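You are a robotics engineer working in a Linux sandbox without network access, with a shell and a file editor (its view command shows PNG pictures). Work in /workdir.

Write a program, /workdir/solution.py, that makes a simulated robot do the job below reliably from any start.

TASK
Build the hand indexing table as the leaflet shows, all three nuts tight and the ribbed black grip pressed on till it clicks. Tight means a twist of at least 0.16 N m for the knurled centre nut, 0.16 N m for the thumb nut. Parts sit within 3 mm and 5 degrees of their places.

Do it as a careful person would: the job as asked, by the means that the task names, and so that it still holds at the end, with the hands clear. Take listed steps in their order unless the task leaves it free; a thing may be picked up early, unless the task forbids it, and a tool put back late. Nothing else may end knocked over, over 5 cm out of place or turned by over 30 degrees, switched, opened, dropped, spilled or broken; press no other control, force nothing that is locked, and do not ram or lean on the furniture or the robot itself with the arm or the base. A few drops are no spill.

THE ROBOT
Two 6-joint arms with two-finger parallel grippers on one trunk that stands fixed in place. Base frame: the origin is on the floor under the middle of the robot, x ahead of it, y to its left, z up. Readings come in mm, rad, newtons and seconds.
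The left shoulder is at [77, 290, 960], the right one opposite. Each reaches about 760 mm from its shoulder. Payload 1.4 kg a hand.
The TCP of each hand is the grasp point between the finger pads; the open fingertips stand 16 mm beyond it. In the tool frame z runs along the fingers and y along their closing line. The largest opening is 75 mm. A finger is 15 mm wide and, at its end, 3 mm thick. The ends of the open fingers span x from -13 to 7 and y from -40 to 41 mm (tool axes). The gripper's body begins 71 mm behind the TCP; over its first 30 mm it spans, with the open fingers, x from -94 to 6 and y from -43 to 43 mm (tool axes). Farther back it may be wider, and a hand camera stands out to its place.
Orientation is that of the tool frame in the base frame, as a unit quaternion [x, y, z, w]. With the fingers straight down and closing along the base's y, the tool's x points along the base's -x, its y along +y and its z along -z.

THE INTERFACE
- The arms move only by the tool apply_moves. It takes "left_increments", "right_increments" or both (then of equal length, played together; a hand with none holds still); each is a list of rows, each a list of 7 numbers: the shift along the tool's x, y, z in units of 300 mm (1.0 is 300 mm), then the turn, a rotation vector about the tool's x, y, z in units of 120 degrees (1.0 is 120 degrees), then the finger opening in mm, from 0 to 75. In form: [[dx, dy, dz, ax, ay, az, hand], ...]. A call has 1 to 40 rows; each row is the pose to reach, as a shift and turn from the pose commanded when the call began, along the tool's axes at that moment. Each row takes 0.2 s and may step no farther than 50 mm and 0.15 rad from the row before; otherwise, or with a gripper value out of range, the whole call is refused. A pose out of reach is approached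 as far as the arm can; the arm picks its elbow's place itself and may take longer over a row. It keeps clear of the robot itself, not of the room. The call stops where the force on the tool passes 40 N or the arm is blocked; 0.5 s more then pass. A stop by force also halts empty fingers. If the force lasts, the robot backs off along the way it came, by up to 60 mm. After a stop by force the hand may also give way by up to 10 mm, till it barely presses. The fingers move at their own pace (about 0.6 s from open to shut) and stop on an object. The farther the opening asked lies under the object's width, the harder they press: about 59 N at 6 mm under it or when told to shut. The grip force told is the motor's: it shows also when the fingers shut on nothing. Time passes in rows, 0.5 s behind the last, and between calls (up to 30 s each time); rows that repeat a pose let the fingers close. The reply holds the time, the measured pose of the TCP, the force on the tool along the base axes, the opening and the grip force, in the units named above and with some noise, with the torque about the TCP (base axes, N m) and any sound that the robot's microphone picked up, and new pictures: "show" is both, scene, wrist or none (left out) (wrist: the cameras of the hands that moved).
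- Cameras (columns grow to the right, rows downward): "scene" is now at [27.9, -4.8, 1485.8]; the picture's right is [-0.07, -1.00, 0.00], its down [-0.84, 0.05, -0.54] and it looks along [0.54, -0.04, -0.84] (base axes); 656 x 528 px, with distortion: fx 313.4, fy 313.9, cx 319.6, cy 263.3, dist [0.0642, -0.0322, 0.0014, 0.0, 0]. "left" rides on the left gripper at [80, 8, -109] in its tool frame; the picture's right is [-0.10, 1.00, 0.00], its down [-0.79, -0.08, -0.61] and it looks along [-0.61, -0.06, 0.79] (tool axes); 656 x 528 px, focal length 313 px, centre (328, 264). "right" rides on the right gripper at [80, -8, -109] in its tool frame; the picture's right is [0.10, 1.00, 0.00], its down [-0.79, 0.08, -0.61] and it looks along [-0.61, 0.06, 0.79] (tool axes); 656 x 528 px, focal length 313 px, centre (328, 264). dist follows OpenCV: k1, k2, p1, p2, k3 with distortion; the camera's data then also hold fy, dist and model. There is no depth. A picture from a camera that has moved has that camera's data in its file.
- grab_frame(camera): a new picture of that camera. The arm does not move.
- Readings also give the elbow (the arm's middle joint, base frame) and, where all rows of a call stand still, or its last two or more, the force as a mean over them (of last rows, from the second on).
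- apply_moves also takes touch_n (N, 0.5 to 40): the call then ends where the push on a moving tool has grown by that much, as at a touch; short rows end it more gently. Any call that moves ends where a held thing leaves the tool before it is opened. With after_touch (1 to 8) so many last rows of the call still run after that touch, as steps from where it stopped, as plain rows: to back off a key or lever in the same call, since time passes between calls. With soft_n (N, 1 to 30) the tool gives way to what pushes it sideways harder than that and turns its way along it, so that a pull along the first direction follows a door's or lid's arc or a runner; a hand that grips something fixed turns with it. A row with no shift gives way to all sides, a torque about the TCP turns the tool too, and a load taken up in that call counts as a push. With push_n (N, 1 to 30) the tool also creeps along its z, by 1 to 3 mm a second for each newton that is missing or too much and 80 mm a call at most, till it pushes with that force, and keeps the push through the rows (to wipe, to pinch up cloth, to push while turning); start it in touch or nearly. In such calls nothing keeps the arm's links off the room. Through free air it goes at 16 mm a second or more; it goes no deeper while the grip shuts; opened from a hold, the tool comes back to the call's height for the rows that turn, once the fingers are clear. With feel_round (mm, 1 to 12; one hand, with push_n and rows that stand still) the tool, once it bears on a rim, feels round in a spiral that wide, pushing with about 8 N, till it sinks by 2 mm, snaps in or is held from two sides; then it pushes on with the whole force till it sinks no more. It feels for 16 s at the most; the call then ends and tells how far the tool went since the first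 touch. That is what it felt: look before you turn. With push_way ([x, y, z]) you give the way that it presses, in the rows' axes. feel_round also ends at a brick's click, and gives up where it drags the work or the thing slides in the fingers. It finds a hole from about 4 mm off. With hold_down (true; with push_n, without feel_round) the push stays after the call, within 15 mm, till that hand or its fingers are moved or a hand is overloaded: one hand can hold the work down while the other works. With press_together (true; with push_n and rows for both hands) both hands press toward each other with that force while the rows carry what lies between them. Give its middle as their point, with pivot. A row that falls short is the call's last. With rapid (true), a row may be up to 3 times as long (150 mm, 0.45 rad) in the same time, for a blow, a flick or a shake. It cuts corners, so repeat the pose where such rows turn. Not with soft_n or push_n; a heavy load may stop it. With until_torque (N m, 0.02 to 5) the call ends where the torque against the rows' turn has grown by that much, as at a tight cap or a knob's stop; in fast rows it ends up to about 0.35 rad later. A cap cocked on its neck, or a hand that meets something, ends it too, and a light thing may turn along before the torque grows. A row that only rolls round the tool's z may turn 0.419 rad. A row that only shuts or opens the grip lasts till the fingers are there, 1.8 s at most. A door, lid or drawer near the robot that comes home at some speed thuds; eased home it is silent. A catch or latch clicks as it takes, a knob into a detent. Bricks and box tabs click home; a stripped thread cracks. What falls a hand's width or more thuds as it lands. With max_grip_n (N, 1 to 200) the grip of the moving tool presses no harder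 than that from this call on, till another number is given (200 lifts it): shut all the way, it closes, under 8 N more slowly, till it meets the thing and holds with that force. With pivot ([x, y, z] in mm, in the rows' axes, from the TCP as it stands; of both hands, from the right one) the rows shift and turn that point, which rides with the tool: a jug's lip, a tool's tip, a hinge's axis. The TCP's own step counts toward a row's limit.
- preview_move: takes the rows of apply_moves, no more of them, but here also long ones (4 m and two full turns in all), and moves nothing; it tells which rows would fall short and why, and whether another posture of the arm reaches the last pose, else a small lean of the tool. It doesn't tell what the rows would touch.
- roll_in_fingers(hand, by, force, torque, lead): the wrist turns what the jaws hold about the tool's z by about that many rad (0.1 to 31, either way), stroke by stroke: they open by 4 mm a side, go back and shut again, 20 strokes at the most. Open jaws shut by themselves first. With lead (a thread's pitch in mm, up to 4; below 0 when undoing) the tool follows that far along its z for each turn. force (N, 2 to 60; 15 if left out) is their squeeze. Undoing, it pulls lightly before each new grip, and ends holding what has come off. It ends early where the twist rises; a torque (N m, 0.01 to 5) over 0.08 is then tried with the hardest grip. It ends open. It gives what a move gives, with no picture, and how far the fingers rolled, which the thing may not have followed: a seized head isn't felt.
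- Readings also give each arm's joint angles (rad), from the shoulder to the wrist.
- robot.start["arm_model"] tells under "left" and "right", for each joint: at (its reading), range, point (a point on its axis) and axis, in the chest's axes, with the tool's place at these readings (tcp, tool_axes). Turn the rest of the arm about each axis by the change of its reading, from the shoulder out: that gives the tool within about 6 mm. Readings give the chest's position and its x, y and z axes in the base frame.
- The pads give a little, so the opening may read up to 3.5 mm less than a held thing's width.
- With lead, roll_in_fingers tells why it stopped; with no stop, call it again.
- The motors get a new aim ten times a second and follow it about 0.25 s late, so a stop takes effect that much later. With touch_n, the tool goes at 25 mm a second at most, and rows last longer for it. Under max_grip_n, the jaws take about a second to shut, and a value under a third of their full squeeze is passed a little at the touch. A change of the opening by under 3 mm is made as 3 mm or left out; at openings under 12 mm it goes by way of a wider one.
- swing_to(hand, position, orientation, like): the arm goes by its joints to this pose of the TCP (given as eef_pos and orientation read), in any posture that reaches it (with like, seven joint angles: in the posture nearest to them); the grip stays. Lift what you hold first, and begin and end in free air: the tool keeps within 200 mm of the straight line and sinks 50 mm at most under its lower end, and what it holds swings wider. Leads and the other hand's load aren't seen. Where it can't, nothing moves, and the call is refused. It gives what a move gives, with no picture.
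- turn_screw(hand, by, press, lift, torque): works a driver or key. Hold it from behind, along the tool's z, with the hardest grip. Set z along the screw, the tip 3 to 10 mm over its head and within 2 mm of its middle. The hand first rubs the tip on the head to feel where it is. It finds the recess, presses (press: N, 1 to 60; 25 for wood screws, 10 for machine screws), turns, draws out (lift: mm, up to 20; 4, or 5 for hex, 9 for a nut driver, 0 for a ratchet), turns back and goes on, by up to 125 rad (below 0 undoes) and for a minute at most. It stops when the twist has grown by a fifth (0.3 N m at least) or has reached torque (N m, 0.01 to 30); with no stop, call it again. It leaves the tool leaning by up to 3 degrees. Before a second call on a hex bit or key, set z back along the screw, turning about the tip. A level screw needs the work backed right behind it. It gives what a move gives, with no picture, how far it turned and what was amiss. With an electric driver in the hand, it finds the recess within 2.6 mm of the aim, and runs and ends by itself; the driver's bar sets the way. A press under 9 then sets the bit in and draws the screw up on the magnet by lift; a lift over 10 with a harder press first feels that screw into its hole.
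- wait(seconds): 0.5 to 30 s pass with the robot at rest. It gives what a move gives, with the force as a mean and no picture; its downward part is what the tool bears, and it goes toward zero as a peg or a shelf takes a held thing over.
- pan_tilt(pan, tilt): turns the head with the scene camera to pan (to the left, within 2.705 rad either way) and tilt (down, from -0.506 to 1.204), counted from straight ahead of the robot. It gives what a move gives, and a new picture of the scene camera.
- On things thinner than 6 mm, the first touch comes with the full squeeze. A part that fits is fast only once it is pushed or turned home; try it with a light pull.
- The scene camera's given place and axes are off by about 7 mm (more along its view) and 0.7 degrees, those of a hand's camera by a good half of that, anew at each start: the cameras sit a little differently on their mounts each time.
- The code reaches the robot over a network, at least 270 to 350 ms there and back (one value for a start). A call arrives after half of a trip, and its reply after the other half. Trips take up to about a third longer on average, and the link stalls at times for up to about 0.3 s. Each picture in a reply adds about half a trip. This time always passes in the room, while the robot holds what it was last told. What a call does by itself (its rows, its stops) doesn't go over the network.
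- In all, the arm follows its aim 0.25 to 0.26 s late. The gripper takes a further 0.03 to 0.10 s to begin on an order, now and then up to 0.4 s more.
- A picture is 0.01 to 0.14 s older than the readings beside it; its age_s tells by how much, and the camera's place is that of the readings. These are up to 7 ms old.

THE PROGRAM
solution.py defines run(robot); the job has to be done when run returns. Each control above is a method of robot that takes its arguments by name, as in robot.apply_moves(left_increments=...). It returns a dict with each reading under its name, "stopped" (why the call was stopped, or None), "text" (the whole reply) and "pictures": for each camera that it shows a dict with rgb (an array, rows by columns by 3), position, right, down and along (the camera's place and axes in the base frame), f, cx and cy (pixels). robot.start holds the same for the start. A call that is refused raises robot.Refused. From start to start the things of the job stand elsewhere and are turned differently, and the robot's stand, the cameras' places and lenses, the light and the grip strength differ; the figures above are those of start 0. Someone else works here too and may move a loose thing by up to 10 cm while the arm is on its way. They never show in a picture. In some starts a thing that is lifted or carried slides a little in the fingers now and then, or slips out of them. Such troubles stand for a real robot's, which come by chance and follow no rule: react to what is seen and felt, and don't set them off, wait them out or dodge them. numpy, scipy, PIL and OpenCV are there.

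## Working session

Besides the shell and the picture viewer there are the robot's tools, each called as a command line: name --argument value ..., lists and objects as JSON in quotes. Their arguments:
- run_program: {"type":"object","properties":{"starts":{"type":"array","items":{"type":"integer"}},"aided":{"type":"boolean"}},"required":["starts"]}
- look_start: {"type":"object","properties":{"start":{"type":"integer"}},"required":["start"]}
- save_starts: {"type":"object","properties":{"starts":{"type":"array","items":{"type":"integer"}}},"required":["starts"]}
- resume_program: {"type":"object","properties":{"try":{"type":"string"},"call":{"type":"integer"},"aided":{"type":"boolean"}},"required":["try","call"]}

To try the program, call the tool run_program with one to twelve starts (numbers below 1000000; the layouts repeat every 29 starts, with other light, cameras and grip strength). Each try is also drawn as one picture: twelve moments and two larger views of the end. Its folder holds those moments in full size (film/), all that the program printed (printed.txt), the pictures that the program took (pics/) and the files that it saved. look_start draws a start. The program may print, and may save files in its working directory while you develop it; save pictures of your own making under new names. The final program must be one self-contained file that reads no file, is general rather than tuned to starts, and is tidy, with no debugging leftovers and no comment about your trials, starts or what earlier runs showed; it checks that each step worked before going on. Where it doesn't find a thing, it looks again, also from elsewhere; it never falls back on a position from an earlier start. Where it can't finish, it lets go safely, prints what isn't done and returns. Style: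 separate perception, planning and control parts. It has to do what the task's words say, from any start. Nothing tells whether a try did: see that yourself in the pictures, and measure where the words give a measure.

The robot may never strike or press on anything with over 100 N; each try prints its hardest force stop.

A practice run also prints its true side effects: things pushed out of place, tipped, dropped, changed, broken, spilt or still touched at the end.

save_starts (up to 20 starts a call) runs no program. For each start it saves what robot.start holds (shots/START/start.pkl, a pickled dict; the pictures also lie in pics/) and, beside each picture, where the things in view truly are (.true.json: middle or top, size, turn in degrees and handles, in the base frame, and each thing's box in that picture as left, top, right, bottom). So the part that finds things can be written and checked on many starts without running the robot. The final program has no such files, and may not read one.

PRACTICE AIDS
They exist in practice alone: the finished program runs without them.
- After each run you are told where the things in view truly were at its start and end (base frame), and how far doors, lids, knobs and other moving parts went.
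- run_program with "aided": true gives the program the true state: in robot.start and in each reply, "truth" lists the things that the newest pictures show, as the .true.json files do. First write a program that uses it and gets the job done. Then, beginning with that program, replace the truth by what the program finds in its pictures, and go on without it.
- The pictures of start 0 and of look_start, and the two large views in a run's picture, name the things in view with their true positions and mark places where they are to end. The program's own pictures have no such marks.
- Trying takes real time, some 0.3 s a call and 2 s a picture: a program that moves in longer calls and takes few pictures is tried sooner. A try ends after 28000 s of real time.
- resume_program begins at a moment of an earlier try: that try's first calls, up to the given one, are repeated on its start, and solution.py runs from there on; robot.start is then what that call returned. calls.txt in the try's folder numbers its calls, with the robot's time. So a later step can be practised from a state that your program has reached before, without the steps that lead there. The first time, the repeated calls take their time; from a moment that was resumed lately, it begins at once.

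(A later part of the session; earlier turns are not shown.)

```bash
cd /workdir && sed -n 900,1390p solution.py
```

```text
        """The pose seen(x) that a body should have before the camera, its covariance and gradient."""
        T, H = seen(self.x), np.zeros((6, 30))
        for k in np.flatnonzero(self.sigma):
            step = 1e-3 * self.sigma[k]
            H[:, k] = to_twist(inv(T) @ seen(self.x + step * np.eye(30)[k])) / step
        return T, H @ self.P @ H.T + noise, H

    def learn(self, expected, fit):
        T, cov, H = expected
        gain, surprise = self.P @ H.T @ np.linalg.inv(cov), to_twist(inv(T) @ fit.T)
        self.x = self.x + gain @ surprise
        if np.linalg.norm(surprise[:3]) < 12:  # a larger step is too far from linear to gain certainty from
            self.P = self.P - gain @ (cov - fit.cov) @ gain.T


# ======================================================================================
# Perception III: what lies where on the bench, kept up to date from all three cameras
# ======================================================================================

Match = namedtuple("Match", "quality expected fit")
WORK_AREA = np.array([170, -560]), np.array([850, 620])
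APRON = 265  # mm of bench before the spindle


def spread(R, shift, turn):
    """The covariance of a body's twist, from deviations along and about its parent's axes."""
    both = np.kron(np.eye(2), R)
    return both.T @ np.diag(np.r_[np.broadcast_to(shift, 3), np.broadcast_to(turn, 3) * DEG] ** 2) @ both


def model_noise(T, share):
    """What a small error in a body's size does to its pose before the camera."""
    toward = np.r_[inv(T)[:3, 3] * share, 0, 0, 0]
    return np.outer(toward, toward) + spread(np.eye(3), 0.1, 0.08)


def depth_off(T, goal, way, eye):
    """How far a body seen at T is short of goal, given that it is on the way there and that its distance from the
    eye is uncertain."""
    off, ray = (goal - T)[:3, 3], unit(T[:3, 3] - eye)
    across = ray - way * (ray @ way)
    return (off - ray * np.clip(off @ across / (across @ across + 0.03), -7, 7)) @ way


def nearest(poses, T):
    """Of several poses the one that is turned least from T."""
    return poses[np.einsum("nij,ij->n", poses[:, :3, :3], T[:3, :3]).argmax()]


def level(T, rest):
    """The pose nearest to T in which a body lies as in rest."""
    return pose([*T[:2, 3], rest[2, 3]], rot(Z * heading(T @ inv(rest))) @ rest[:3, :3])


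@dataclass(eq=False)
class Part:
    kind: Kind
    T: np.ndarray = None  # None while it is in a hand or its place isn't known
    rest: Rest = None  # the way of lying that it is nearest to
    perched: bool = False  # whether it leans, or lies on something else than the bench
    in_holder: bool = False
    checked: bool = False  # whether a hand's camera has seen it where it is
    sought: int = 0  # how often it has been looked for in vain
    last: np.ndarray = None  # where it was before it was lost
    seat: np.ndarray = None  # the pose on the table that it has been brought to
    fitted: bool = False
    dragged: float = 0.0  # mm in all
    mishaps: Counter = field(default_factory=Counter)  # costs for the arms and grasps that didn't work with it

    def __post_init__(self):
        self.rest = self.stander.rests[0]

    def lose(self, last):
        self.T, self.last, self.seat, self.fitted = None, last, None, False

    def blame(self, plan):
        """Makes a plan's arm and its way of taking this part dearer, till a move with it has worked."""
        self.mishaps.update({plan.arm.side: 0.4, getattr(plan, "grasp", "drag"): 0.6})

    def put(self, T, doubt):
        """Notes that it is at a pose, give or take so many mm and thrice as many degrees."""
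        twins, rests = T @ self.stander.same, self.stander.rests
        heights = twins[:, 2, :3] @ np.transpose([rest.down for rest in rests])
        twin, rest = np.unravel_index(heights.argmin(), heights.shape)
        self.rest, T = rests[rest], twins[twin]
        lying, centre = level(T, self.rest.T), pose(self.kind.shape.middle)
        self.perched = bool(np.any(np.greater(apart(lying @ centre, T @ centre), (doubt, 3 * doubt * DEG))))
        self.T, self.checked, self.sought = T if self.perched else lying, True, 0

    @property
    def stander(self):
        """The kind of the thing that touches the bench."""
        return self.kind.holder if self.in_holder else self.kind

    @property
    def shape(self):
        return self.kind.nested if self.in_holder else self.kind.shape

    @property
    def middle(self):
        return carry(self.T, self.kind.shape.middle)

    @property
    def loose(self):
        return self.T is not None and self.seat is None

    @property
    def overturned(self):
        return self.rest in self.kind.rests[1:]

    def holds(self):
        """The grasps that suit how it lies, and the turns of the part after which they suit as well."""
        if self.overturned:
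            return self.rest.grasps, self.rest.same
        return self.kind.grasps + (self.rest.grasps if self.perched else []), self.kind.same


class World:
    def __init__(self):
        self.base = self.leaflet = None
        self.parts = [Part(kind, in_holder=bool(kind.holder)) for kind in STEPS for _ in kind.seats] + [Part(GEAR)]

    def parts_of(self, kind):
        return [part for part in self.parts if part.kind is kind]

    def bodies(self, but=None):
        """All known bodies in the room; of the part left out, its holder stays."""
        known = [(BASE, self.base), (LEAFLET, self.leaflet)]
        known += [(part.shape, part.T) for part in self.parts if part is not but]
        if but is not None and but.in_holder:
            known.append((but.kind.holder.shape, but.T))
        return [(shape, T) for shape, T in known if T is not None]

    def lift(self, part):
        """Notes that a part is being taken up."""
        if part.in_holder:
            self.parts.append(Part(part.kind.holder, part.T, checked=True))
            part.in_holder, part.rest = False, part.kind.rests[0]
        part.lose(part.T)

    def touches(self, part, T):
        """Whether a part would touch a known thing at a pose."""
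        return any(gap(part.shape, T, *body, 7) < 6 for body in self.bodies(part))

    def nests(self, part):
        """Poses in which a part would lie in its holder again."""
        return [holder.T @ pose(along * Y) for holder in self.parts_of(part.kind.holder) if holder.loose
                for along in (-14, -7, 0, 7, 14)]

    def on_bench(self, points):
        """Which of some points lie over the part of the bench that is worked on, and not behind the leaflet."""
        offsets, behind = (points - self.base[:3, 3])[..., :2], carry(inv(self.leaflet), points)
        return (((offsets > [5 - APRON, -480]) & (offsets < [230, 358])).all(-1)
                & ((behind[..., 0] < 0) | (np.abs(behind[..., 1]) > 215)))

    def open_seats(self, part):
        """The places on the table that are still to be filled by a part of this kind."""
        taken = [other.seat[:3, 3] for other in self.parts_of(part.kind)
                 if other is not part and other.seat is not None]
        seats = [self.base @ seat for seat in part.kind.seats]
        return [seat for seat in seats if all(np.linalg.norm(seat[:3, 3] - place) > 5 for place in taken)]

    def needed(self, kinds):
        """The bodies that parts of some kinds make up on their way to their seats."""
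        return [(kind.shape, shifted(self.base @ seat, -kind.way * short))
                for kind in kinds for seat in kind.seats for short in (0, kind.entry + 6)]

    def foreseen(self, kind):
        """The world as it will be when it is a kind's turn."""
        later = copy(self)
        later.parts = [copy(part) if part.kind in STEPS[:STEPS.index(kind)] else part for part in self.parts]
        for part in [part for part in later.parts if part not in self.parts and part.seat is None]:
            later.lift(part)
            part.T = part.seat = later.open_seats(part)[0]
        return later

    def find_fixtures(self, view, hands):
        """Finds the base and the leaflet in a picture of the whole bench."""
        camera, on_bench = inv(view.T), pose(BENCH * Z)
        hidden = view.cover([(shape, camera @ T) for shape, T in hands])
        found = search(view, BASE, on_bench, (-0.4, 0.4), *WORK_AREA, hidden, 1)
        if not found or found[0][0] < 0.55:
            return False
        fit = locate(view, BASE, camera @ found[0][1], spread(np.eye(3), [8, 8, 0.1], [0.1, 0.1, 5]), reach=4)
        base = level(view.T @ fit.T, on_bench)
        found = search(view, LEAFLET_FOOT, on_bench, (-0.4, 0.4), base[:2, 3] + [60, -350], base[:2, 3] + [450, 350],
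                       hidden | view.cover([(BASE, fit.T)]), 1)
        if not found or fit.support < 0.25:
            return False
        cov = spread(np.eye(3), [8, 15, 0.5], [0.3, 0.3, 3])
        fit = max((locate(view, LEAFLET, camera @ found[0][1] @ pose(y * Y), cov, reach=6)
                   for y in range(-175, 176, 25)), key=lambda fit: fit.support)
        self.base, self.leaflet = base, level(view.T @ fit.T, on_bench)
        return fit.support > 0.57

    def survey(self, view, hands):
        """Looks over the whole bench for the table's parts, largest first, and then for other things."""
        for part in sorted(self.parts, key=lambda part: -np.prod(part.kind.shape.size) * bool(part.kind.seats)):
            hidden = view.cover([(shape, inv(view.T) @ T) for shape, T in self.bodies() + hands], 1)
            yaws = (-0.9, 0.9) if part.in_holder else part.rest.yaws
            found = search(view, part.shape, part.rest.T, yaws, *WORK_AREA, hidden, 1)
            part.T = next((T for score, T in found if score > 0.4), None)


class Eye:
    """One picture from a hand's camera, and what it tells about the arm and the things in it."""

    def __init__(self, arm, view, world):
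        self.arm, self.model, self.view, self.world, self.q = arm, arm.model, view, world, arm.q
        self.model.moved_to(self.q)

    @property
    def camera(self):
        self.view.T = self.model.camera(self.q)
        return self.view.T

    def hand(self):
        tool = inv(self.model.mount())
        return [(finger_shape(round(self.arm.width)), tool), (PALM, tool)]

    def others(self, part=None, load=True):
        """All that may hide a part, or the base when there is none, in the camera's frame."""
        camera, arm = inv(self.camera), self.arm
        bodies = [(shape, camera @ T) for shape, T in self.world.bodies(part) if part or shape is not BASE]
        if arm.load and load:
            bodies.append((arm.load.part.kind.shape, inv(self.model.mount()) @ arm.load.T))
        return self.hand() + bodies

    def see_hand(self):
        """Corrects the camera's mount by the hand's own edges."""
        marks = hand_marks(round(self.arm.width))
        expected = self.model.expect(lambda x: inv(self.model.mount(x)), spread(np.eye(3), [0.4, 0.4, 0.7], 0.15))
        T, cov, _ = expected
        starts = [None] + [slide(self.view, marks, shifted(T, Z * z), cov, (), 24) for z in (-8, -4, 0, 4, 8)]
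        fit = max((fit_edges(self.view, marks, T, cov, start=start) for start in starts), key=lambda fit: fit.support)
        if fit.support > 0.35:
            self.model.learn(expected, fit)
        return fit.support > 0.35

    def expect(self, T, shift=0, turn=0, share=0.001):
        noise = model_noise(inv(self.camera) @ T, share) + spread(T[:3, :3], shift, turn)
        return self.model.expect(lambda x: inv(self.model.camera(self.q, x)) @ T, noise)

    def see_base(self):
        """Corrects the arm's model by the base; tells whether it was seen well."""
        base, others = self.world.base, self.others()
        expected = self.expect(base)
        T, cov, _ = expected
        fits = [locate(self.view, BASE, T, cov, others)]
        if np.trace(cov[:3, :3]) > 4 ** 2:
            fits += [fit_edges(self.view, BASE, T, cov, self.hand(), (20, 12, 6, 3.5, 2.5), rough)
                     for rough in home_in(self.view, BASE, T, cov, self.view.cover(self.hand()), 3)]
        fit = max(fits, key=lambda fit: fit.support)
        if fit.support > 0.35 and fit.count > 120:
            self.model.learn(expected, fit)
            return True
        return False

    def match(self, part, radius):
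        """The best Match for a part that lies on the bench within a radius of where it was."""
        others = [body for body in self.others(part) if not (part.in_holder and body[0] is part.kind.holder.shape)]
        hidden, centre, best = self.view.cover(others), part.middle[:2], Match(0, None, None)
        yaws = heading(part.T) + np.array([-0.7, 0.7]) if part.in_holder else part.rest.yaws
        found = search(self.view, part.shape, part.rest.T, yaws, centre - radius, centre + radius, hidden, 2)
        for rough in [part.T] + [T for score, T in found if score > 0.35]:
            for twist in part.kind.twists:
                turned = spin(Z, twist * DEG, carry(rough, part.kind.shape.middle)) @ rough
                expected = self.expect(turned, [5, 5, 0.2], [0.3, 0.3, 15], 0.006)
                fit = locate(self.view, part.shape, *expected[:2], others)
                support = fit.support / (1 if part.in_holder else part.kind.crispness)
                if fit.count > 40 and support > 0.25:
                    in_view = 0.3 if fit.count > 300 and support > 0.4 else 0.7
                    colour = likeness(self.view, *template(self.view, part.shape, fit.T), hidden, in_view)
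                    colour += 0.3 * ramp(support, 0.55, 0.65) * (fit.count > 90)  # glare may wash the colour out
                    best = max(best, Match(support * colour, expected, fit), key=lambda match: match.quality)
        return best

    def see_part(self, part, radius):
        """Finds a loose part within a radius of where it was; tells whether it did."""
        if part.perched:
            return self.see_perched(part)
        match = self.match(part, radius)
        if match.quality <= 0.15:
            return False
        self.model.learn(match.expected, match.fit)
        seen = level(self.camera @ match.fit.T, part.rest.T)
        part.T, part.checked = seen if part.in_holder else nearest(seen @ part.rest.alike, part.T), True
        return True

    def see_perched(self, part):
        fit = locate(self.view, part.shape, *self.expect(part.T, 1.5, 2, 0.004)[:2], self.others(part))
        seen = fit.support > 0.3 * part.kind.crispness and fit.count > 30
        if seen:
            part.T = self.camera @ fit.T
        return seen

    def vacant(self, part):
        """Whether bare bench shows where a part should lie."""
        points, colour = template(self.view, part.shape, inv(self.camera) @ part.T)
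        pixels = self.view.project(points[colour > 0])
        u, v = pixels[self.view.shows(pixels)].round().astype(int).T
        bench = self.view.colours[v, u, 0] * ~self.view.cover(self.others(part))[v, u]
        return bench.sum() > 0.6 * len(pixels)

    def see_around(self, point, but=None):
        """Checks the loose parts round a point; one that has gone from its place and isn't near it is lost."""
        for part in self.world.parts:
            if part is but or not part.loose or np.linalg.norm(part.middle - point) > 140:
                continue
            middle = carry(inv(self.camera), part.middle)
            if middle[2] > 100 and self.view.shows(self.view.project(middle), 25) and not self.see_part(part, 15):
                if self.vacant(part) and not self.see_part(part, 120):
                    part.lose(part.T)

    def see_load(self):
        """Measures how the held part sits in the fingers; tells whether it was seen there. Its distance from the
        camera shows poorly, so half of that is taken from where it was gripped."""
        load, camera = self.arm.load, inv(self.model.mount())
        shape, others, R = load.part.kind.shape, self.others(load.part, False), load.T[:3, :3]
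        firm = locate(self.view, shape, camera @ load.gripped, spread(R, [1.2, 0.5, 1.2], [0.7, 1.5, 0.7]), others)
        slid = locate(self.view, shape, camera @ load.T, spread(R, [4, 0.7, 4], [2, 8, 2]), others)
        fit = slid if slid.support > firm.support + 0.06 else firm
        if fit.support < 0.4:
            swung = max((locate(self.view, shape, camera @ T, spread(T[:3, :3], [3, 0.7, 3], [2, 6, 2]), others)
                         for T in spin(Y, np.arange(-60, 61, 10) * DEG, 10 * Z) @ load.first),
                        key=lambda fit: fit.support * (fit.count > 40))
            if swung.count > 40 and swung.support > max(0.35, fit.support + 0.12):
                fit, load.gripped = swung, inv(camera) @ swung.T
        if fit.support < 0.22:
            return False
        ray = unit(fit.T[:3, 3])
        load.T = inv(camera) @ shifted(fit.T, 0.5 * ray * (ray @ (camera @ load.gripped - fit.T)[:3, 3]))
        if fit is slid:
            load.gripped = load.T
        return True

    def see_seated(self, part):
        """How far a part is short of its seat; None unless it is seen straight on the way there."""
        kind, others = part.kind, self.others(part)
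        fits = [locate(self.view, kind.shape, *self.expect(shifted(part.seat, -kind.way * short),
                                                           0.5 + 2 * np.abs(kind.way), 0.7, 0.003)[:2], others)
                for short in np.arange(0, min(kind.entry, 30) + 1, 5)]
        best = max(fits, key=lambda fit: fit.support * (fit.count > 30))
        askew = locate(self.view, kind.shape, *self.expect(part.seat, 3, 5, 0.004)[:2], others)
        if best.count <= 30 or best.support < max(0.22, askew.support - 0.16):
            return None
        short = depth_off(self.camera @ best.T, part.seat, kind.way, self.camera[:3, 3])
        sure = best.support + 0.5 * contrast(self.view, kind.shape, best.T, others) > 0.33
        return short if sure and short > -4 else None

    def see_turn(self, part):
        """The angle by which a seated part is turned about the vertical from the nearest heading that it may have."""
        others = self.others(part)
        fit = max((locate(self.view, part.shape, *self.expect(T, 0.7, [0.5, 0.5, 6], 0.003)[:2], others)
                   for T in part.seat @ spin(Z, np.multiply(part.kind.twists, DEG))), key=lambda fit: fit.support)
        return wrap(heading(self.camera @ fit.T) - heading(part.seat), 2 * np.pi / len(part.kind.alike))


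# ======================================================================================
# Perception IV: a part that has fallen may lie in any way, and on other things
# ======================================================================================

Shot = namedtuple("Shot", "view others depth maps")
Find = namedtuple("Find", "sureness T")


def is_new(point, others, distance):
    return all(np.linalg.norm((point - other)[:2]) > distance for other in others)


class Hunt:
    """Looks for one lost part in a few pictures together."""

    def __init__(self, part, world):
        self.part, self.shape, self.size, self.world, self.shots = part, part.shape, part.shape.size, world, []

    def add(self, view, others):
        """Takes in a picture, with the known bodies in its camera's frame."""
        depth, explained = view.backdrop(others)
        own = view.colours[..., [COLOURS.index(colour) for colour in set(self.shape.colours)]].max(-1)
        rays = view.rays(np.moveaxis(np.indices(depth.shape)[::-1], 0, -1)) @ view.T[:3, :3].T
        beneath = view.T[:3, 3] + rays * (BENCH + 15 - view.T[2, 3]) / np.minimum(rays[..., 2:], -0.01)
        gain = (own - explained) * self.world.on_bench(beneath)
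        wide = 0.8 * np.median(self.size) * view.f / (1.2 * (view.T[2, 3] - BENCH))
        gain = cv2.GaussianBlur(gain, (0, 0), 1.0) - np.maximum(cv2.GaussianBlur(gain, (0, 0), wide), 0)
        self.shots.append(Shot(view, others, depth, np.dstack([gain, np.minimum(own, explained)])))

    def gain(self, points):
        """How much better than the known things the part would explain the colours at sets of points in the room:
        about -1 to 1. Places where both explain them count little."""
        total = 0
        for view, _, depth, maps in self.shots:
            ahead = carry(inv(view.T), points)
            pixels = view.project(ahead)
            u, v = np.moveaxis(np.clip(pixels + 0.5, 0, view.size - 1).astype(int), -1, 0)
            seen = view.shows(pixels) & (depth[v, u] > ahead[..., 2] - 5)
            total = total + (maps[v, u] * seen[..., None]).mean(-2) / len(self.shots)
        return total[..., 0] / (1 - 0.8 * total[..., 1])

    @cached_property
    def points(self):
        """Points spread through the part, most of them just under its edges."""
        random, probes = np.random.default_rng(0), self.shape.probes
        a, b = probes[random.integers(len(probes), size=(2, 600))]
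        points = a + (b - a) * (0.02 + 0.5 * random.random((600, 1)) ** 3)
        return points[self.shape.distance(points) < 0][:100]

    def guesses(self, centre, radius, count):
        """(score, pose) at which the part's colours suit the pictures, bred from so many random ones; best first."""
        if len(self.shots) == 0:
            return []
        random, middle = np.random.default_rng(0), self.shape.middle
        places = np.mgrid[-radius:radius:4, -radius:radius:4, 6:100:8].reshape(3, -1).T + [*centre[:2], BENCH]
        places = places[self.world.on_bench(places)]
        weights = np.maximum(self.gain(places[:, None]), 0) ** 3 * np.exp((BENCH - places[:, 2]) / 40)
        if not weights.any():
            return []
        at = places[random.choice(len(places), count, p=weights / weights.sum())]
        R, rows = Rotation.random(count, random).as_matrix(), np.arange(count)
        for scale in np.geomspace(1, 0.12, 28):
            steps = scale * random.standard_normal((2, count, 12, 3)) * (np.arange(12) > 0)[:, None]
            turned, moved = rot(0.5 * steps[0]) @ R[:, None], at[:, None] + 0.16 * self.size.max() * steps[1]
            points = (self.points - middle) @ turned.transpose(0, 1, 3, 2)
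            lowest = BENCH + 0.5 - points[..., 2].min(-1)
            moved[..., 2] = np.maximum(moved[..., 2], lowest)
            scores = self.gain(points + moved[:, :, None]) - 0.002 * (moved[..., 2] - lowest)
            R, at, score = (values[rows, scores.argmax(1)] for values in (turned, moved, scores))
        return [(score[k], pose(at[k] - R[k] @ middle, R[k])) for k in np.argsort(-score)]

    def flat_guesses(self, centre, radius):
        """The poses on the bench that suit the colours best, for each picture and each way of lying."""
        for view, others, _, _ in self.shots:
            hidden = view.cover(others)
            for rest in self.part.stander.rests:
                found = search(view, self.shape, rest.T, rest.yaws, centre[:2] - radius, centre[:2] + radius, hidden, 1)
                yield from (T for score, T in found if score > 0.3)

    def spots(self, centre, radius):
        """A few points round a centre at which something unknown like the part shows."""
        found = []
        for score, T in self.guesses(centre, radius, 300):
            point = carry(T, self.shape.middle)
            if score > 0.2 and is_new(point, found, self.size.max()) and self.world.on_bench(point):
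                found.append(point)
        return found[:3]

    def refine(self, T, shift, turn):
        """A pose that is uncertain by some mm and degrees, fitted to the edges of all pictures; and these fits."""
        cov, fits = spread(np.eye(3), shift, turn), []
        for view, others, _, _ in self.shots:
            guess = inv(view.T) @ T
            both = cov + model_noise(guess, 0.006) + spread(np.eye(3), 0.9, 0.6)
            reach = np.clip(np.sqrt(np.trace(cov[:3, :3]) / 3) * view.f / max(guess[2, 3], 50), 4, 14)
            fits.append(locate(view, self.shape, guess, both, others, reach))
            gain = cov @ np.linalg.inv(both)
            T = T @ from_twist(gain @ to_twist(inv(guess) @ fits[-1].T))
            cov = cov - gain @ (both - fits[-1].cov) @ gain.T
        return T, fits

    def borne(self, T):
        """Whether the part would lie flat on the bench at a pose, or else touch a known thing."""
        trial = copy(self.part)
        trial.put(T, 6)
        return not trial.perched or self.world.touches(self.part, T)

    def judge(self, T, fits):
        """About how many edges a pose explains, and how sure it is."""
        supports = sorted(fit.support / self.part.kind.crispness for fit in fits if fit.count > 40)
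        sunk = carry(T, self.shape.corners)[:, 2].min() < BENCH - 5
        if len(supports) < 2 or sunk or not self.world.on_bench(carry(T, self.shape.middle)):
            return 0, 0
        colour, weight = ramp(self.gain(carry(T, self.points)), 0.02, 0.3), 1 if self.borne(T) else 0.55
        edges = sum((fit.support - 0.15) * fit.count for fit in fits)
        return weight * colour * edges, weight * colour ** 0.5 * np.mean(supports[-2:])

    def find(self, spot, likely=()):
        """The pose near a spot that suits all pictures best; likely ones are tried besides the guesses."""
        def distinct(poses, count):
            kept, centre = [], pose(self.shape.middle)
            for T in poses:
                gaps = (apart(nearest(T @ self.part.stander.same, other) @ centre, other @ centre) for other in kept)
                if len(kept) < count and all(distance > 5 or angle > 14 * DEG for distance, angle in gaps):
                    kept.append(T)
            return kept

        def ranked(found):
            return sorted(found, key=lambda pair: -self.judge(*pair)[0])

        radius = 25 + self.size.max() / 3
        guesses = self.guesses(spot, radius, 400)
        starts = distinct([T for score, T in guesses if score > max(0.1, 0.6 * guesses[0][0])], 45)
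```

```bash
cd /workdir && sed -n 1390,1850p solution.py
```

```text
        starts = distinct([T for score, T in guesses if score > max(0.1, 0.6 * guesses[0][0])], 45)
        starts += self.flat_guesses(spot, radius)
        rough = ranked([self.refine(T, max(3, self.size.max() / 16), 10) for T in starts]
                       + [self.refine(T, 2.5, 4) for T in likely])
        exact = ranked(self.refine(self.refine(T, 2, 6)[0], 0.7, 2) for T in distinct([T for T, _ in rough], 8))
        return Find(self.judge(*exact[0])[1], exact[0][0]) if exact else Find(0, None)


# ======================================================================================
# Planning: grasps that work at both ends, places to set things down, and free paths
# ======================================================================================

# A stance is a tool pose, the free way out of it, the fingers' opening there and the room they have.
Stance = namedtuple("Stance", "T back opening room", defaults=[0])
Transfer = namedtuple("Transfer", "cost part arm pick grasp place goal final", defaults=[False])  # final: to a seat
Drag = namedtuple("Drag", "cost part arm pick by leaving")
SLACK = 0.035
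JOINT_LEVERS = np.array([550, 550, 420, 260, 200, 110])  # mm that the hand may move for a rad of each joint
LIFTS = (0, 35, 70, 120, 180)
AMPLE = 6  # mm of room round the fingers
HANDY = np.array([380, 0])  # the place on the bench that both arms reach best
LEEWAY = 38  # mm that a thing which is no part of the table may be shifted
TIP_TURNS = np.array([leaning(lean) @ rot(X * side * DEG) @ rot(Z * roll * DEG)
                      for lean in range(-20, 66, 5) for side in (-25, 0, 25) for roll in range(-105, 106, 15)])


def top_of(shape, T, point):
    """The highest place of a body that the fingertips meet when they come down over a point."""
    above, back = np.r_[point[:2], BENCH + 200], inv(T)
    rays = np.array([0 * X, X, -X, Y, -Y]) * 6.5 - 190 * Z
    depth = shape.cast(carry(back, above), rays @ back[:3, :3].T)[0].min()
    return above - 190 * min(depth, 1.05) * Z


def screwed(poses, degrees):
    """For every 15 of so many degrees, the poses after that much of a clockwise turn."""
    angles = np.arange(15, degrees + 1, 15) * DEG
    return poses @ spin(Z, -angles)[:, None] if degrees else np.zeros((0, *poses.shape))


class Planner:
    """Plans for one arm among given bodies."""

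    def __init__(self, arm, bodies):
        self.arm, self.model = arm, arm.model
        self.bodies = list(bodies) + [(PLATFORM, self.model.frame(self.model.x))]

    def clearance(self, T, opening, load=None, also=(), enough=15.0, skim=False):
        """The least gap round the hand; load is a body in the tool's frame that rides along. To skim is to mind the
        bench only where it would be touched."""
        pieces = [(finger_shape(round(opening)), T, 0), (WRIST, T, 6)] + ([(load[0], T @ load[1], 0)] if load else [])
        least = enough
        for shape, place, margin in pieces:
            height = carry(place, shape.corners)[:, 2].min() - BENCH - margin
            least = least if skim and height > 1.5 else min(least, height)
            for other, where in self.bodies + list(also):
                if least > 0:
                    least = min(least, gap(shape, place, other, where, least + margin) - margin)
        return least

    def strain(self, T):
        """A cost for tool poses that grows near the joints' limits, infinite beyond them."""
        q = self.model.joints(T)
        slack = self.model.chain.slack(q)
        cost = 0.04 / np.maximum(slack, 0.01) + 0.05 * q[..., 5] ** 2 + 0.3 * (q[..., 4] - np.pi / 2) ** 2
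        return np.where(slack > SLACK, cost, np.inf)

    def ranked(self, *stages):
        """The indices and costs of the moves whose tool poses are in reach at all stages."""
        cost = np.max([self.strain(tools) for tools in stages], axis=0)
        return [(k, cost[k]) for k in np.argsort(cost) if np.isfinite(cost[k])]

    def detour(self, tools):
        """A cost for the tool poses other than that which the hand already hovers for."""
        if self.arm.over is None:
            return np.ones(len(tools))
        offsets = inv(self.arm.over) @ tools
        near = (np.linalg.norm(offsets[:, :3, 3], axis=1) < 15) & (np.trace(offsets, axis1=1, axis2=2) > 3.92)
        return 1.0 - near

    def stance(self, T, openings, margin, body=None):
        """The roomiest way for the hand in and out at a pose round a body; None where it hasn't the margin. With
        each opening goes the room that is enough for it."""
        also, best = [body] if body else [], Stance(T, None, None, margin)
        for opening, enough in openings:
            there = self.clearance(T, opening, enough=enough, skim=True) if enough > best.room else margin
            if there <= best.room or self.clearance(T, opening, also=also, enough=1) < min(margin, 0.5):
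                continue
            for back in (-T[:3, 2], unit(Z - T[:3, 2]), Z):
                room = there if there > best.room and np.isfinite(self.strain(shifted(T, 70 * back))) else margin
                for distance in (8, 18, 32, 50, 70):
                    if room > best.room:
                        room = self.clearance(shifted(T, distance * back), opening, None, also, room + 1, True)
                        room = min(room, there)
                best = Stance(T, back, opening, room) if room > best.room else best
        return best if best.opening is not None else None

    def pick_stance(self, kind, place, grasp, T):
        openings = [(min(75, grasp.width + extra), enough) for extra, enough in ((20, AMPLE), (14, 5.5), (10, 4.5))]
        stance = self.stance(T, openings, 2.0, (kind.shape, place))
        if stance and all(self.clearance(shifted(T, Z * d), grasp.width, enough=3) > 2 for d in (12, 25)):
            return stance
        return None

    def can_take(self, part, room=0):
        """Whether there is any grasp for a part as it lies that leaves the fingers some room."""
        grasps, same = part.holds()
        for grasp in sorted(grasps, key=lambda grasp: grasp.cost):
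            tools = part.T @ same @ grasp.T
            for k, _ in self.ranked(tools, shifted(tools, 25 * Z)):
                stance = self.pick_stance(part.kind, part.T, grasp, tools[k])
                if stance and stance.room > room:
                    return True
        return False

    def place_stance(self, kind, goal, grasp, travel, turned=()):
        """The stance for leaving a part at goal, coming along -travel; turned are tool poses that follow."""
        T = goal @ grasp.T
        stance = self.stance(T, [(grasp.width + 8, 1.6), (grasp.width + 5.5, 1.3)], 1.0, (kind.shape, goal))
        if (stance and all(self.clearance(shifted(T, travel * s), grasp.width, enough=2) > 1 for s in (0.3, 0.65, 1))
                and all(self.clearance(P, grasp.width + 8, enough=3) > 2 for P in turned)):
            return stance
        return None

    def transfer(self, part, place, goals, travel, turn=0.0, best=None):
        """The cheapest way to take a part at place to one of the goals, entering along -travel and then turning it
        clockwise; best is the plan to beat."""
        kind, (grasps, same), turned, options = part.kind, part.holds(), screwed(goals, turn), []
        for g, grasp in enumerate(grasps):
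            own, tools = grasp.cost + part.mishaps[self.arm.side] + part.mishaps[grasp], place @ same @ grasp.T
            detours = self.detour(tools)
            for k, pick_cost in self.ranked(tools, shifted(tools, 25 * Z)) if not best or own < best.cost else ():
                hold = same[k] @ grasp.T
                for n, cost in self.ranked(goals @ hold, shifted(goals @ hold, travel), *turned[2::3] @ hold):
                    options.append((own + pick_cost + detours[k] + cost, g, k, n))
        picks, places = {}, {}
        for cost, g, k, n in sorted(options):
            if best and cost >= best.cost:
                break
            grasp, hold = grasps[g], same[k] @ grasps[g].T
            key = (g, (goals[n] @ hold + 0.01).round(1).tobytes())
            if picks.get((g, k), True) and key not in places:
                places[key] = self.place_stance(kind, goals[n] @ same[k], grasp, travel, turned[:, n] @ hold)
            if places.get(key) and (g, k) not in picks:
                picks[g, k] = self.pick_stance(kind, place, grasp, place @ hold)
            if places.get(key) and picks[g, k]:
                cost += 0.7 * (AMPLE - picks[g, k].room)
                if not best or cost < best.cost:
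                    best = Transfer(cost, part, self.arm, picks[g, k], grasp, places[key], goals[n])
        return best

    def tip(self, part, place, spot, best=None):
        """The cheapest way to take an overturned part at place and set it on a spot, tipped by a right angle."""
        for grasp, tipped in part.rest.tippings:
            tools, goals = place @ part.rest.same @ grasp.T, pose(spot * [1, 1, 0]) @ turns(Z, 10) @ tipped
            detours, own = self.detour(tools), part.mishaps[self.arm.side] + part.mishaps[grasp]
            picks = sorted((cost + detours[k], k) for k, cost in self.ranked(tools, shifted(tools, 25 * Z)))
            picks = ((cost, self.pick_stance(part.kind, place, grasp, tools[k])) for cost, k in picks)
            ends = ((cost, self.place_stance(part.kind, goals[n], grasp, 30 * Z), goals[n])
                    for n, cost in self.ranked(goals @ grasp.T, shifted(goals @ grasp.T, 30 * Z)))
            pick = next((pick for pick in picks if pick[1] and pick[1].room > 3), None)
            end = pick and next((end for end in ends if end[1]), None)
            if end and (not best or own + pick[0] + end[0] < best.cost):
                best = Transfer(own + pick[0] + end[0], part, self.arm, pick[1], grasp, *end[1:])
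        return best

    def drag(self, part, point, moves, best=None):
        """The cheapest way to draw a part by one of some (cost, shift) moves, with the shut fingertips on a point."""
        turns = rot(Z * self.azimuth(point)) @ TIP_TURNS
        tips = np.c_[-np.tanh(6 * turns[:, 2, :2]) * [6.25, 2.8], np.full(len(turns), 15.5)]
        tools = np.array([pose(point - R @ tip, R) for R, tip in zip(turns, tips)])
        own = 2 * (np.arccos(np.clip(-turns[:, 2, 2], -1, 1)) / 0.7) ** 2 + self.detour(tools)
        options = [(move_cost + own[k] + cost, k, m) for m, (move_cost, by) in enumerate(moves)
                   for k, cost in self.ranked(tools, shifted(tools, by), shifted(tools, 20 * Z))]
        stances = {}
        for cost, k, m in sorted(options):
            if best and cost >= best.cost:
                break
            if k not in stances:
                clear = self.clearance(shifted(tools[k], 2 * Z), 0, also=[(part.shape, part.T)], enough=1) > 0
                stances[k] = clear and self.stance(tools[k], [(0, 8)], 3.0)
            stance, by = stances[k], moves[m][1]
            if stance and all(self.clearance(shifted(stance.T, share * by), 0, enough=9, skim=True) > stance.room - 1
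                              for share in (1, 0.5, 0.25, 0.75)):
                cost += 0.6 * (8 - stance.room)
                leaving = self.stance(shifted(stance.T, by + 8 * Z), [(0, 4)], 3.0)
                if leaving and (not best or cost < best.cost):
                    best = Drag(cost, part, self.arm, stance, by, leaving)
        return best

    def free(self, postures, opening, load, margin):
        """Whether the hand keeps margin(tool pose) on the joints' straight ways through some postures."""
        for q_from, q_to in zip(postures, postures[1:]):
            count = 2 + int(np.abs(q_to - q_from) @ JOINT_LEVERS / 14)
            for T in self.model.tool(np.linspace(q_from, q_to, count)[1:]):
                least = margin(T)
                if self.clearance(T, opening, load, enough=max(least, 0) + 1) <= least:
                    return False
        return True

    def raised(self, q, height):
        """The joints with the hand lifted by about height, and drawn in where reach demands it."""
        T = self.model.tool(q)
        inward = unit((self.model.chain.points[0] - T[:3, 3]) * [1, 1, 0])
        for share in (0, 0.3, 0.6, 1):
            higher = self.model.joints(shifted(T, height * (Z + share * inward)))
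            if self.model.chain.slack(higher) > 0:
                return higher
        return q - np.array([0, height / 450, 0, 0, 0, 0])

    def route(self, q_from, q_to, opening, load=None):
        """Joint waypoints of the lowest free way between two postures, or None. Away from its ends it keeps the more
        room the farther the load sticks out, since that may swing."""
        def margin(T):
            return min(wanted, *(room + growth * np.linalg.norm((T - end)[:2, 3]) for end, room in zip(ends, rooms)))

        wanted = max(12, 0.25 * np.linalg.norm(carry(load[1], load[0].corners), axis=1).max()) if load else 12
        ends = self.model.tool(np.array([q_from, q_to]))
        rooms = [self.clearance(T, opening, load, enough=wanted + 2) - 2 for T in ends]
        for growth in (0.2, 0):
            for first, second in sorted(((a, b) for a in LIFTS for b in LIFTS), key=sum):
                postures = [self.raised(q, lift) for q, lift in ((q_from, first), (q_to, second)) if lift]
                if self.free([q_from, *postures, q_to], opening, load, margin):
                    return [*postures, q_to]
            wanted = 8
        return None

    def lead_in(self, T, opening, load):
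        """A tool pose a little off T from which a load has a free straight way to it."""
        def room(by):
            return min(self.clearance(shifted(T, share * by), opening, load, enough=3) for share in (0.33, 0.66, 1))

        for length in (25, 16, 8):
            ways = length * np.array([Z, unit(Z - T[:3, 2]), -T[:3, 2]])
            best = max((by for by in ways if np.isfinite(self.strain(shifted(T, by)))), key=room, default=None)
            if best is not None and room(best) > 0.5:
                return shifted(T, best)
        return shifted(T, 3 * Z)

    def azimuth(self, point):
        outward = point - self.model.chain.points[0]
        return np.arctan2(outward[1], outward[0])

    def outlook(self, target, distance, yaw, lean):
        """The tool pose whose camera looks at a point; yaw and lean count from the arm's own plane."""
        R = rot(Z * self.azimuth(target)) @ leaning(lean) @ rot(-Z * yaw * DEG)
        return pose(target - R @ (self.model.mount()[:3, 3] + distance * unit(np.array([-0.3, 0, 0.95]))), R)

    def stroke(self, T, centre, opening):
        """The tool poses of a long free clockwise turn about the vertical through centre, and where T is in it."""
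        tools = spin(Z, np.arange(24, -25, -1) * 7.5 * DEG, centre) @ T
        strain = np.r_[np.maximum(self.strain(tools), self.strain(shifted(tools, 10 * Z))), np.inf]
        ends = [24, 24]
        while ends[1] - ends[0] < 26 and np.isfinite(strain[24]):
            side = int(strain[ends[1] + 1] < strain[ends[0] - 1])
            k = ends[side] + 2 * side - 1
            if not np.isfinite(strain[k]):
                break
            if self.clearance(tools[k], opening) < 1:
                strain[k] = np.inf
            else:
                ends[side] = k
        return tools[ends[0]:ends[1] + 1], 24 - ends[0]


class Strategist:
    """Chooses which of some arms does a thing and how, by a detour where there is no direct way."""

    def __init__(self, world, arms):
        self.world, self.arms = world, arms

    def planners(self, part=None):
        return [Planner(arm, self.world.bodies(part)) for arm in self.arms]

    def transfer(self, part, place, goals, travel, turn=0.0, best=None):
        for planner in self.planners(part):
            best = planner.transfer(part, place, goals, travel, turn, best)
        return best

    def seats(self, part):
        """The poses in which a part may be fitted, the way back from them, and the degrees that it is then turned."""
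        kind = part.kind
        goals = np.vstack([seat @ kind.alike for seat in self.world.open_seats(part)])
        return goals, -kind.way * (kind.entry + 5), 90 * bool(kind.squeeze)

    def to_seat(self, part, place, best=None):
        return self.transfer(part, place, *self.seats(part), best)

    def amend(self, plan):
        """The plan with a goal and a stance that suit how the part now sits in the fingers, or None."""
        planner, load = Planner(plan.arm, self.world.bodies(plan.part)), plan.arm.load
        (goals, travel, turn), grasp = self.seats(plan.part), Grasp(inv(load.T), plan.grasp.width, 0)
        tools, turned = goals @ grasp.T, screwed(goals, turn) @ grasp.T
        for n, _ in planner.ranked(tools, shifted(tools, travel), *turned[2::3]):
            stance = planner.place_stance(plan.part.kind, goals[n], grasp, travel, turned[:, n])
            if stance:
                return plan._replace(place=stance, goal=goals[n])
        return None

    def spots(self, part):
        """Free places on the bench for a part, the handiest first."""
        places = self.world.base[:3, 3] + np.mgrid[-230:61:20, -300:301:20, 0:1].reshape(3, -1).T
        room = np.min([shape.distance(carry(inv(T), places + 8 * Z))
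                       for shape, T in self.world.bodies(part) + self.world.needed(STEPS)], axis=0)
        room = np.minimum(room, places[:, 0] - self.world.base[0, 3] + APRON)
        room -= np.linalg.norm(part.kind.shape.corners - part.kind.shape.middle, axis=1).max()
        cost = np.linalg.norm(places[:, :2] - HANDY, axis=1) / 120 - np.minimum(room, 50) / 15
        cost[(room < 15) | (places[:, 0] < 290)] = np.inf
        while np.isfinite(cost.min()):
            place = places[cost.argmin()]
            yield place
            cost[np.linalg.norm(places - place, axis=1) < 70] = np.inf

    def to_upright(self, part, place):
        """A way to tip an overturned part at a place towards its usual rest."""
        best = None
        for spot in islice(self.spots(part), 3):
            for planner in self.planners(part) if best is None else ():
                best = planner.tip(part, place, spot, best)
        return best

    def set_aside(self, part):
        """A way to bring a part to a place from which it can be set upright, or be fitted when its turn comes."""
        if not any(planner.can_take(part) for planner in self.planners(part)):
            return None
        onward = self.to_upright if part.overturned else Strategist(self.world.foreseen(part.kind), self.arms).to_seat
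        for spot in islice(self.spots(part), 4):
            stops = [flat(*spot[:2], 0, yaw) @ part.rest.T for yaw in np.arange(0, part.rest.yaws[1] + 0.1, 0.52)]
            suits = np.array([bool(onward(part, stop)) for stop in stops])
            surely = suits & np.roll(suits, 1) & np.roll(suits, -1)
            for chosen in (surely, suits & ~surely):
                goals = [stop @ part.holds()[1] for stop in compress(stops, chosen)]
                plan = goals and self.transfer(part, part.T, np.vstack(goals), 30 * Z)
                if plan:
                    return plan
        return None

    def slides(self, part):
        """The (cost, shift) of the straight ways along which a part can slide without meeting a thing, and without
        tipping unless it is overturned anyway."""
        def gaps(T, bodies):
            return np.array([gap(part.shape, T, *body, 45) for body in bodies])

        def awkwardness(T):
            tight = gaps(T, needed).min()
            return (np.linalg.norm(T[:2, 3] - HANDY) / 120 + 3 * np.exp(-gaps(T, bodies) / 15).sum()
                    + 3 * np.exp(-tight / 15) + 6 * (tight < AMPLE))

        bodies, needed, moves = self.world.bodies(part), self.world.needed(STEPS), []
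        turn = rot(Z * heading(part.T @ inv(part.rest.T)))
        size = np.ptp(carry(part.rest.T, part.shape.corners), axis=0)
        height = top_of(part.shape, level(part.T, part.rest.T), part.middle)[2] - BENCH
        longest = 110 if part.kind.seats and not part.in_holder else LEEWAY - part.dragged
        least, now = np.minimum(gaps(part.T, bodies) - 0.5, 5), awkwardness(part.T)
        for way in turns(Z, 15)[:, :3, 0]:
            may_tip = np.any(0.5 * height * np.abs(way[:2]) > size[:2] / 2 - 2.9)
            if part.overturned or not may_tip:
                for length in (length for length in (6, 13, 24, 36, 48, 62, 76, 92, 108) if length <= longest):
                    T = shifted(part.T, length * turn @ way)
                    if (gaps(T, bodies) < least).any():
                        break
                    moves.append((awkwardness(T) - now + length / 200 + 0.1 * may_tip, length * turn @ way))
        return [move for move in moves if move[0] < 0 and np.linalg.norm(move[1]) > 12]

    def drag(self, part):
        """A way to draw a part to a handier place: by its middle, or by its leading end if it is long. A tall one
        tips easily, so it is drawn by its trailing side and only a short way at a time."""
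        moves, best, size = self.slides(part), None, part.shape.size
        end = 0.27 * size.max() * part.T[:3, size.argmax()]
        for offset in (0 * end, end, -end) if size.max() > 2 * np.median(size) else (0 * end,):
            leading = [(cost + offset.any(), by) for cost, by in moves if by @ offset >= 0]
            for planner in self.planners(part):
                best = planner.drag(part, top_of(part.shape, part.T, part.middle + offset), leading, best)
        if best and size.min() > 0.5 * size.max():
            trailing = top_of(part.shape, part.T, part.middle - 5 * unit(best.by))
            short = best.by * min(1, 40 / np.linalg.norm(best.by))
            return Planner(best.arm, self.world.bodies(part)).drag(part, trailing, [(0, short)]) or best
        return best

    def relocate(self, part):
        plan = self.set_aside(part) if part.kind.seats else None
        return plan if plan and plan.pick.room > 3.5 else self.drag(part) or plan

    def detours(self, parts):
        """Plans, or None, that set one of some parts upright, bring it elsewhere, or clear the bench round it."""
        for part in parts:
            if not part.overturned or part.rest.tippings:
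                yield (part.overturned and self.to_upright(part, part.T)) or self.relocate(part)
        gaps = {other: min(gap(part.shape, part.T, other.shape, other.T, 45) for part in parts)
                for other in self.world.parts if other.loose and other not in parts}
        yield from (self.relocate(other) for other in sorted(gaps, key=gaps.get) if gaps[other] < 45)

    def fetch(self, parts):
        """The best way to bring one of some like parts to a seat, or else to a place from which that can be done."""
        best = None
        for part in parts:
            best = best if part.overturned else self.to_seat(part, part.T, best)
        if best is None:
            return next(filter(None, self.detours(parts)), None)
        awkward = not best.part.in_holder and (best.pick.room < 3 or best.part.mishaps.total() >= 2)
        return (awkward and self.drag(best.part)) or best._replace(final=True)

    def in_the_way(self, kind):
        """The loose things that lie where the parts of a kind have to pass."""
        return [part for part in self.world.parts if part.loose and part.kind is not kind
                and any(gap(part.shape, part.T, *body) < 4 for body in self.world.needed([kind]))]

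    def hemmed_in(self, part):
        """Whether the steps before a part's own will make it hard to take."""
        earlier = self.world.needed(STEPS[:STEPS.index(part.kind)])
        if part.in_holder or not any(gap(part.shape, part.T, *body, 150) < 150 for body in earlier):
            return False
        later = Strategist(self.world.foreseen(part.kind), self.arms)
        return not any(planner.can_take(part, 4.4) for planner in later.planners(part))

    def laying(self, arm):
        """A stance in which an arm can lay its load on the bench, or let go of it just above."""
        part, load = arm.load.part, arm.load
        planner = Planner(arm, self.world.bodies(part))
        upright = min((set_down(part.kind.shape, load.lay @ same[:3, :3]) @ inv(load.first) for same in part.kind.same),
                      key=lambda T: T[2, 2])
        for height, spot in product((0, 4, 8), self.spots(part)):
            tools = pose([*spot[:2], height]) @ turns(Z, 15) @ upright
            for n, _ in planner.ranked(tools, shifted(tools, 30 * Z)):
                stance = planner.stance(tools[n], [(min(75, load.width + 12), 4)], 1.0)
                if stance:
                    return stance
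        return None

    def screwing(self, part):
        """The arm, the grasp's width and the tool poses of the best stroke for a part on its stud."""
        best, centre = (-np.inf, None), part.seat[:3, 3]
        for planner in self.planners(part):
            for grasp in part.kind.grasps:
                T = flat(*(centre + 2 * Z), planner.azimuth(centre)) @ grasp.T
                if (27 - 3 * grasp.cost > best[0] and np.isfinite(planner.strain(shifted(T, 50 * Z)))
                        and planner.clearance(T, grasp.width + 10) > 1):
                    tools, _ = planner.stroke(T, centre, grasp.width + 10)
                    merit = len(tools) - 3 * grasp.cost - 2 * part.mishaps[planner.arm.side]
                    if len(tools) > 5 and merit > best[0]:
                        best = merit, (planner.arm, grasp.width, tools)
        return best[1]

    def viewpoints(self, target, yaw, distance):
        """Arms and free tool poses from which their cameras look at a point, the best first."""
        views = [(planner.strain(T) + (lean / 30) ** 2, planner, T) for planner in self.planners()
                 for lean in range(-10, 60, 10) for T in [planner.outlook(target, distance, yaw, lean)]]
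        return ((planner.arm, T) for cost, planner, T in sorted(views, key=lambda view: view[0])
                if np.isfinite(cost) and planner.clearance(T, 75) > 12)


# ======================================================================================
# Control I: moving one arm. Its joints are soft and stick, so rows lead the way they go.
# ======================================================================================

ROW_UNITS = np.r_[np.full(3, 300.0), np.full(3, 120 * DEG)]
STIFFNESS = np.array([75.0, 80, 80, 10, 10, 10])  # N m for each rad that a joint is off its aim
FRICTION = np.array([0.13, 0.42, 0.38, 0.24, 0.22, 0.25]) * DEG  # how far each joint trails its aim
DITHER = np.array([0.3, 1.0, 1.0, 0.6, 0.5, 0.7]) * DEG
```

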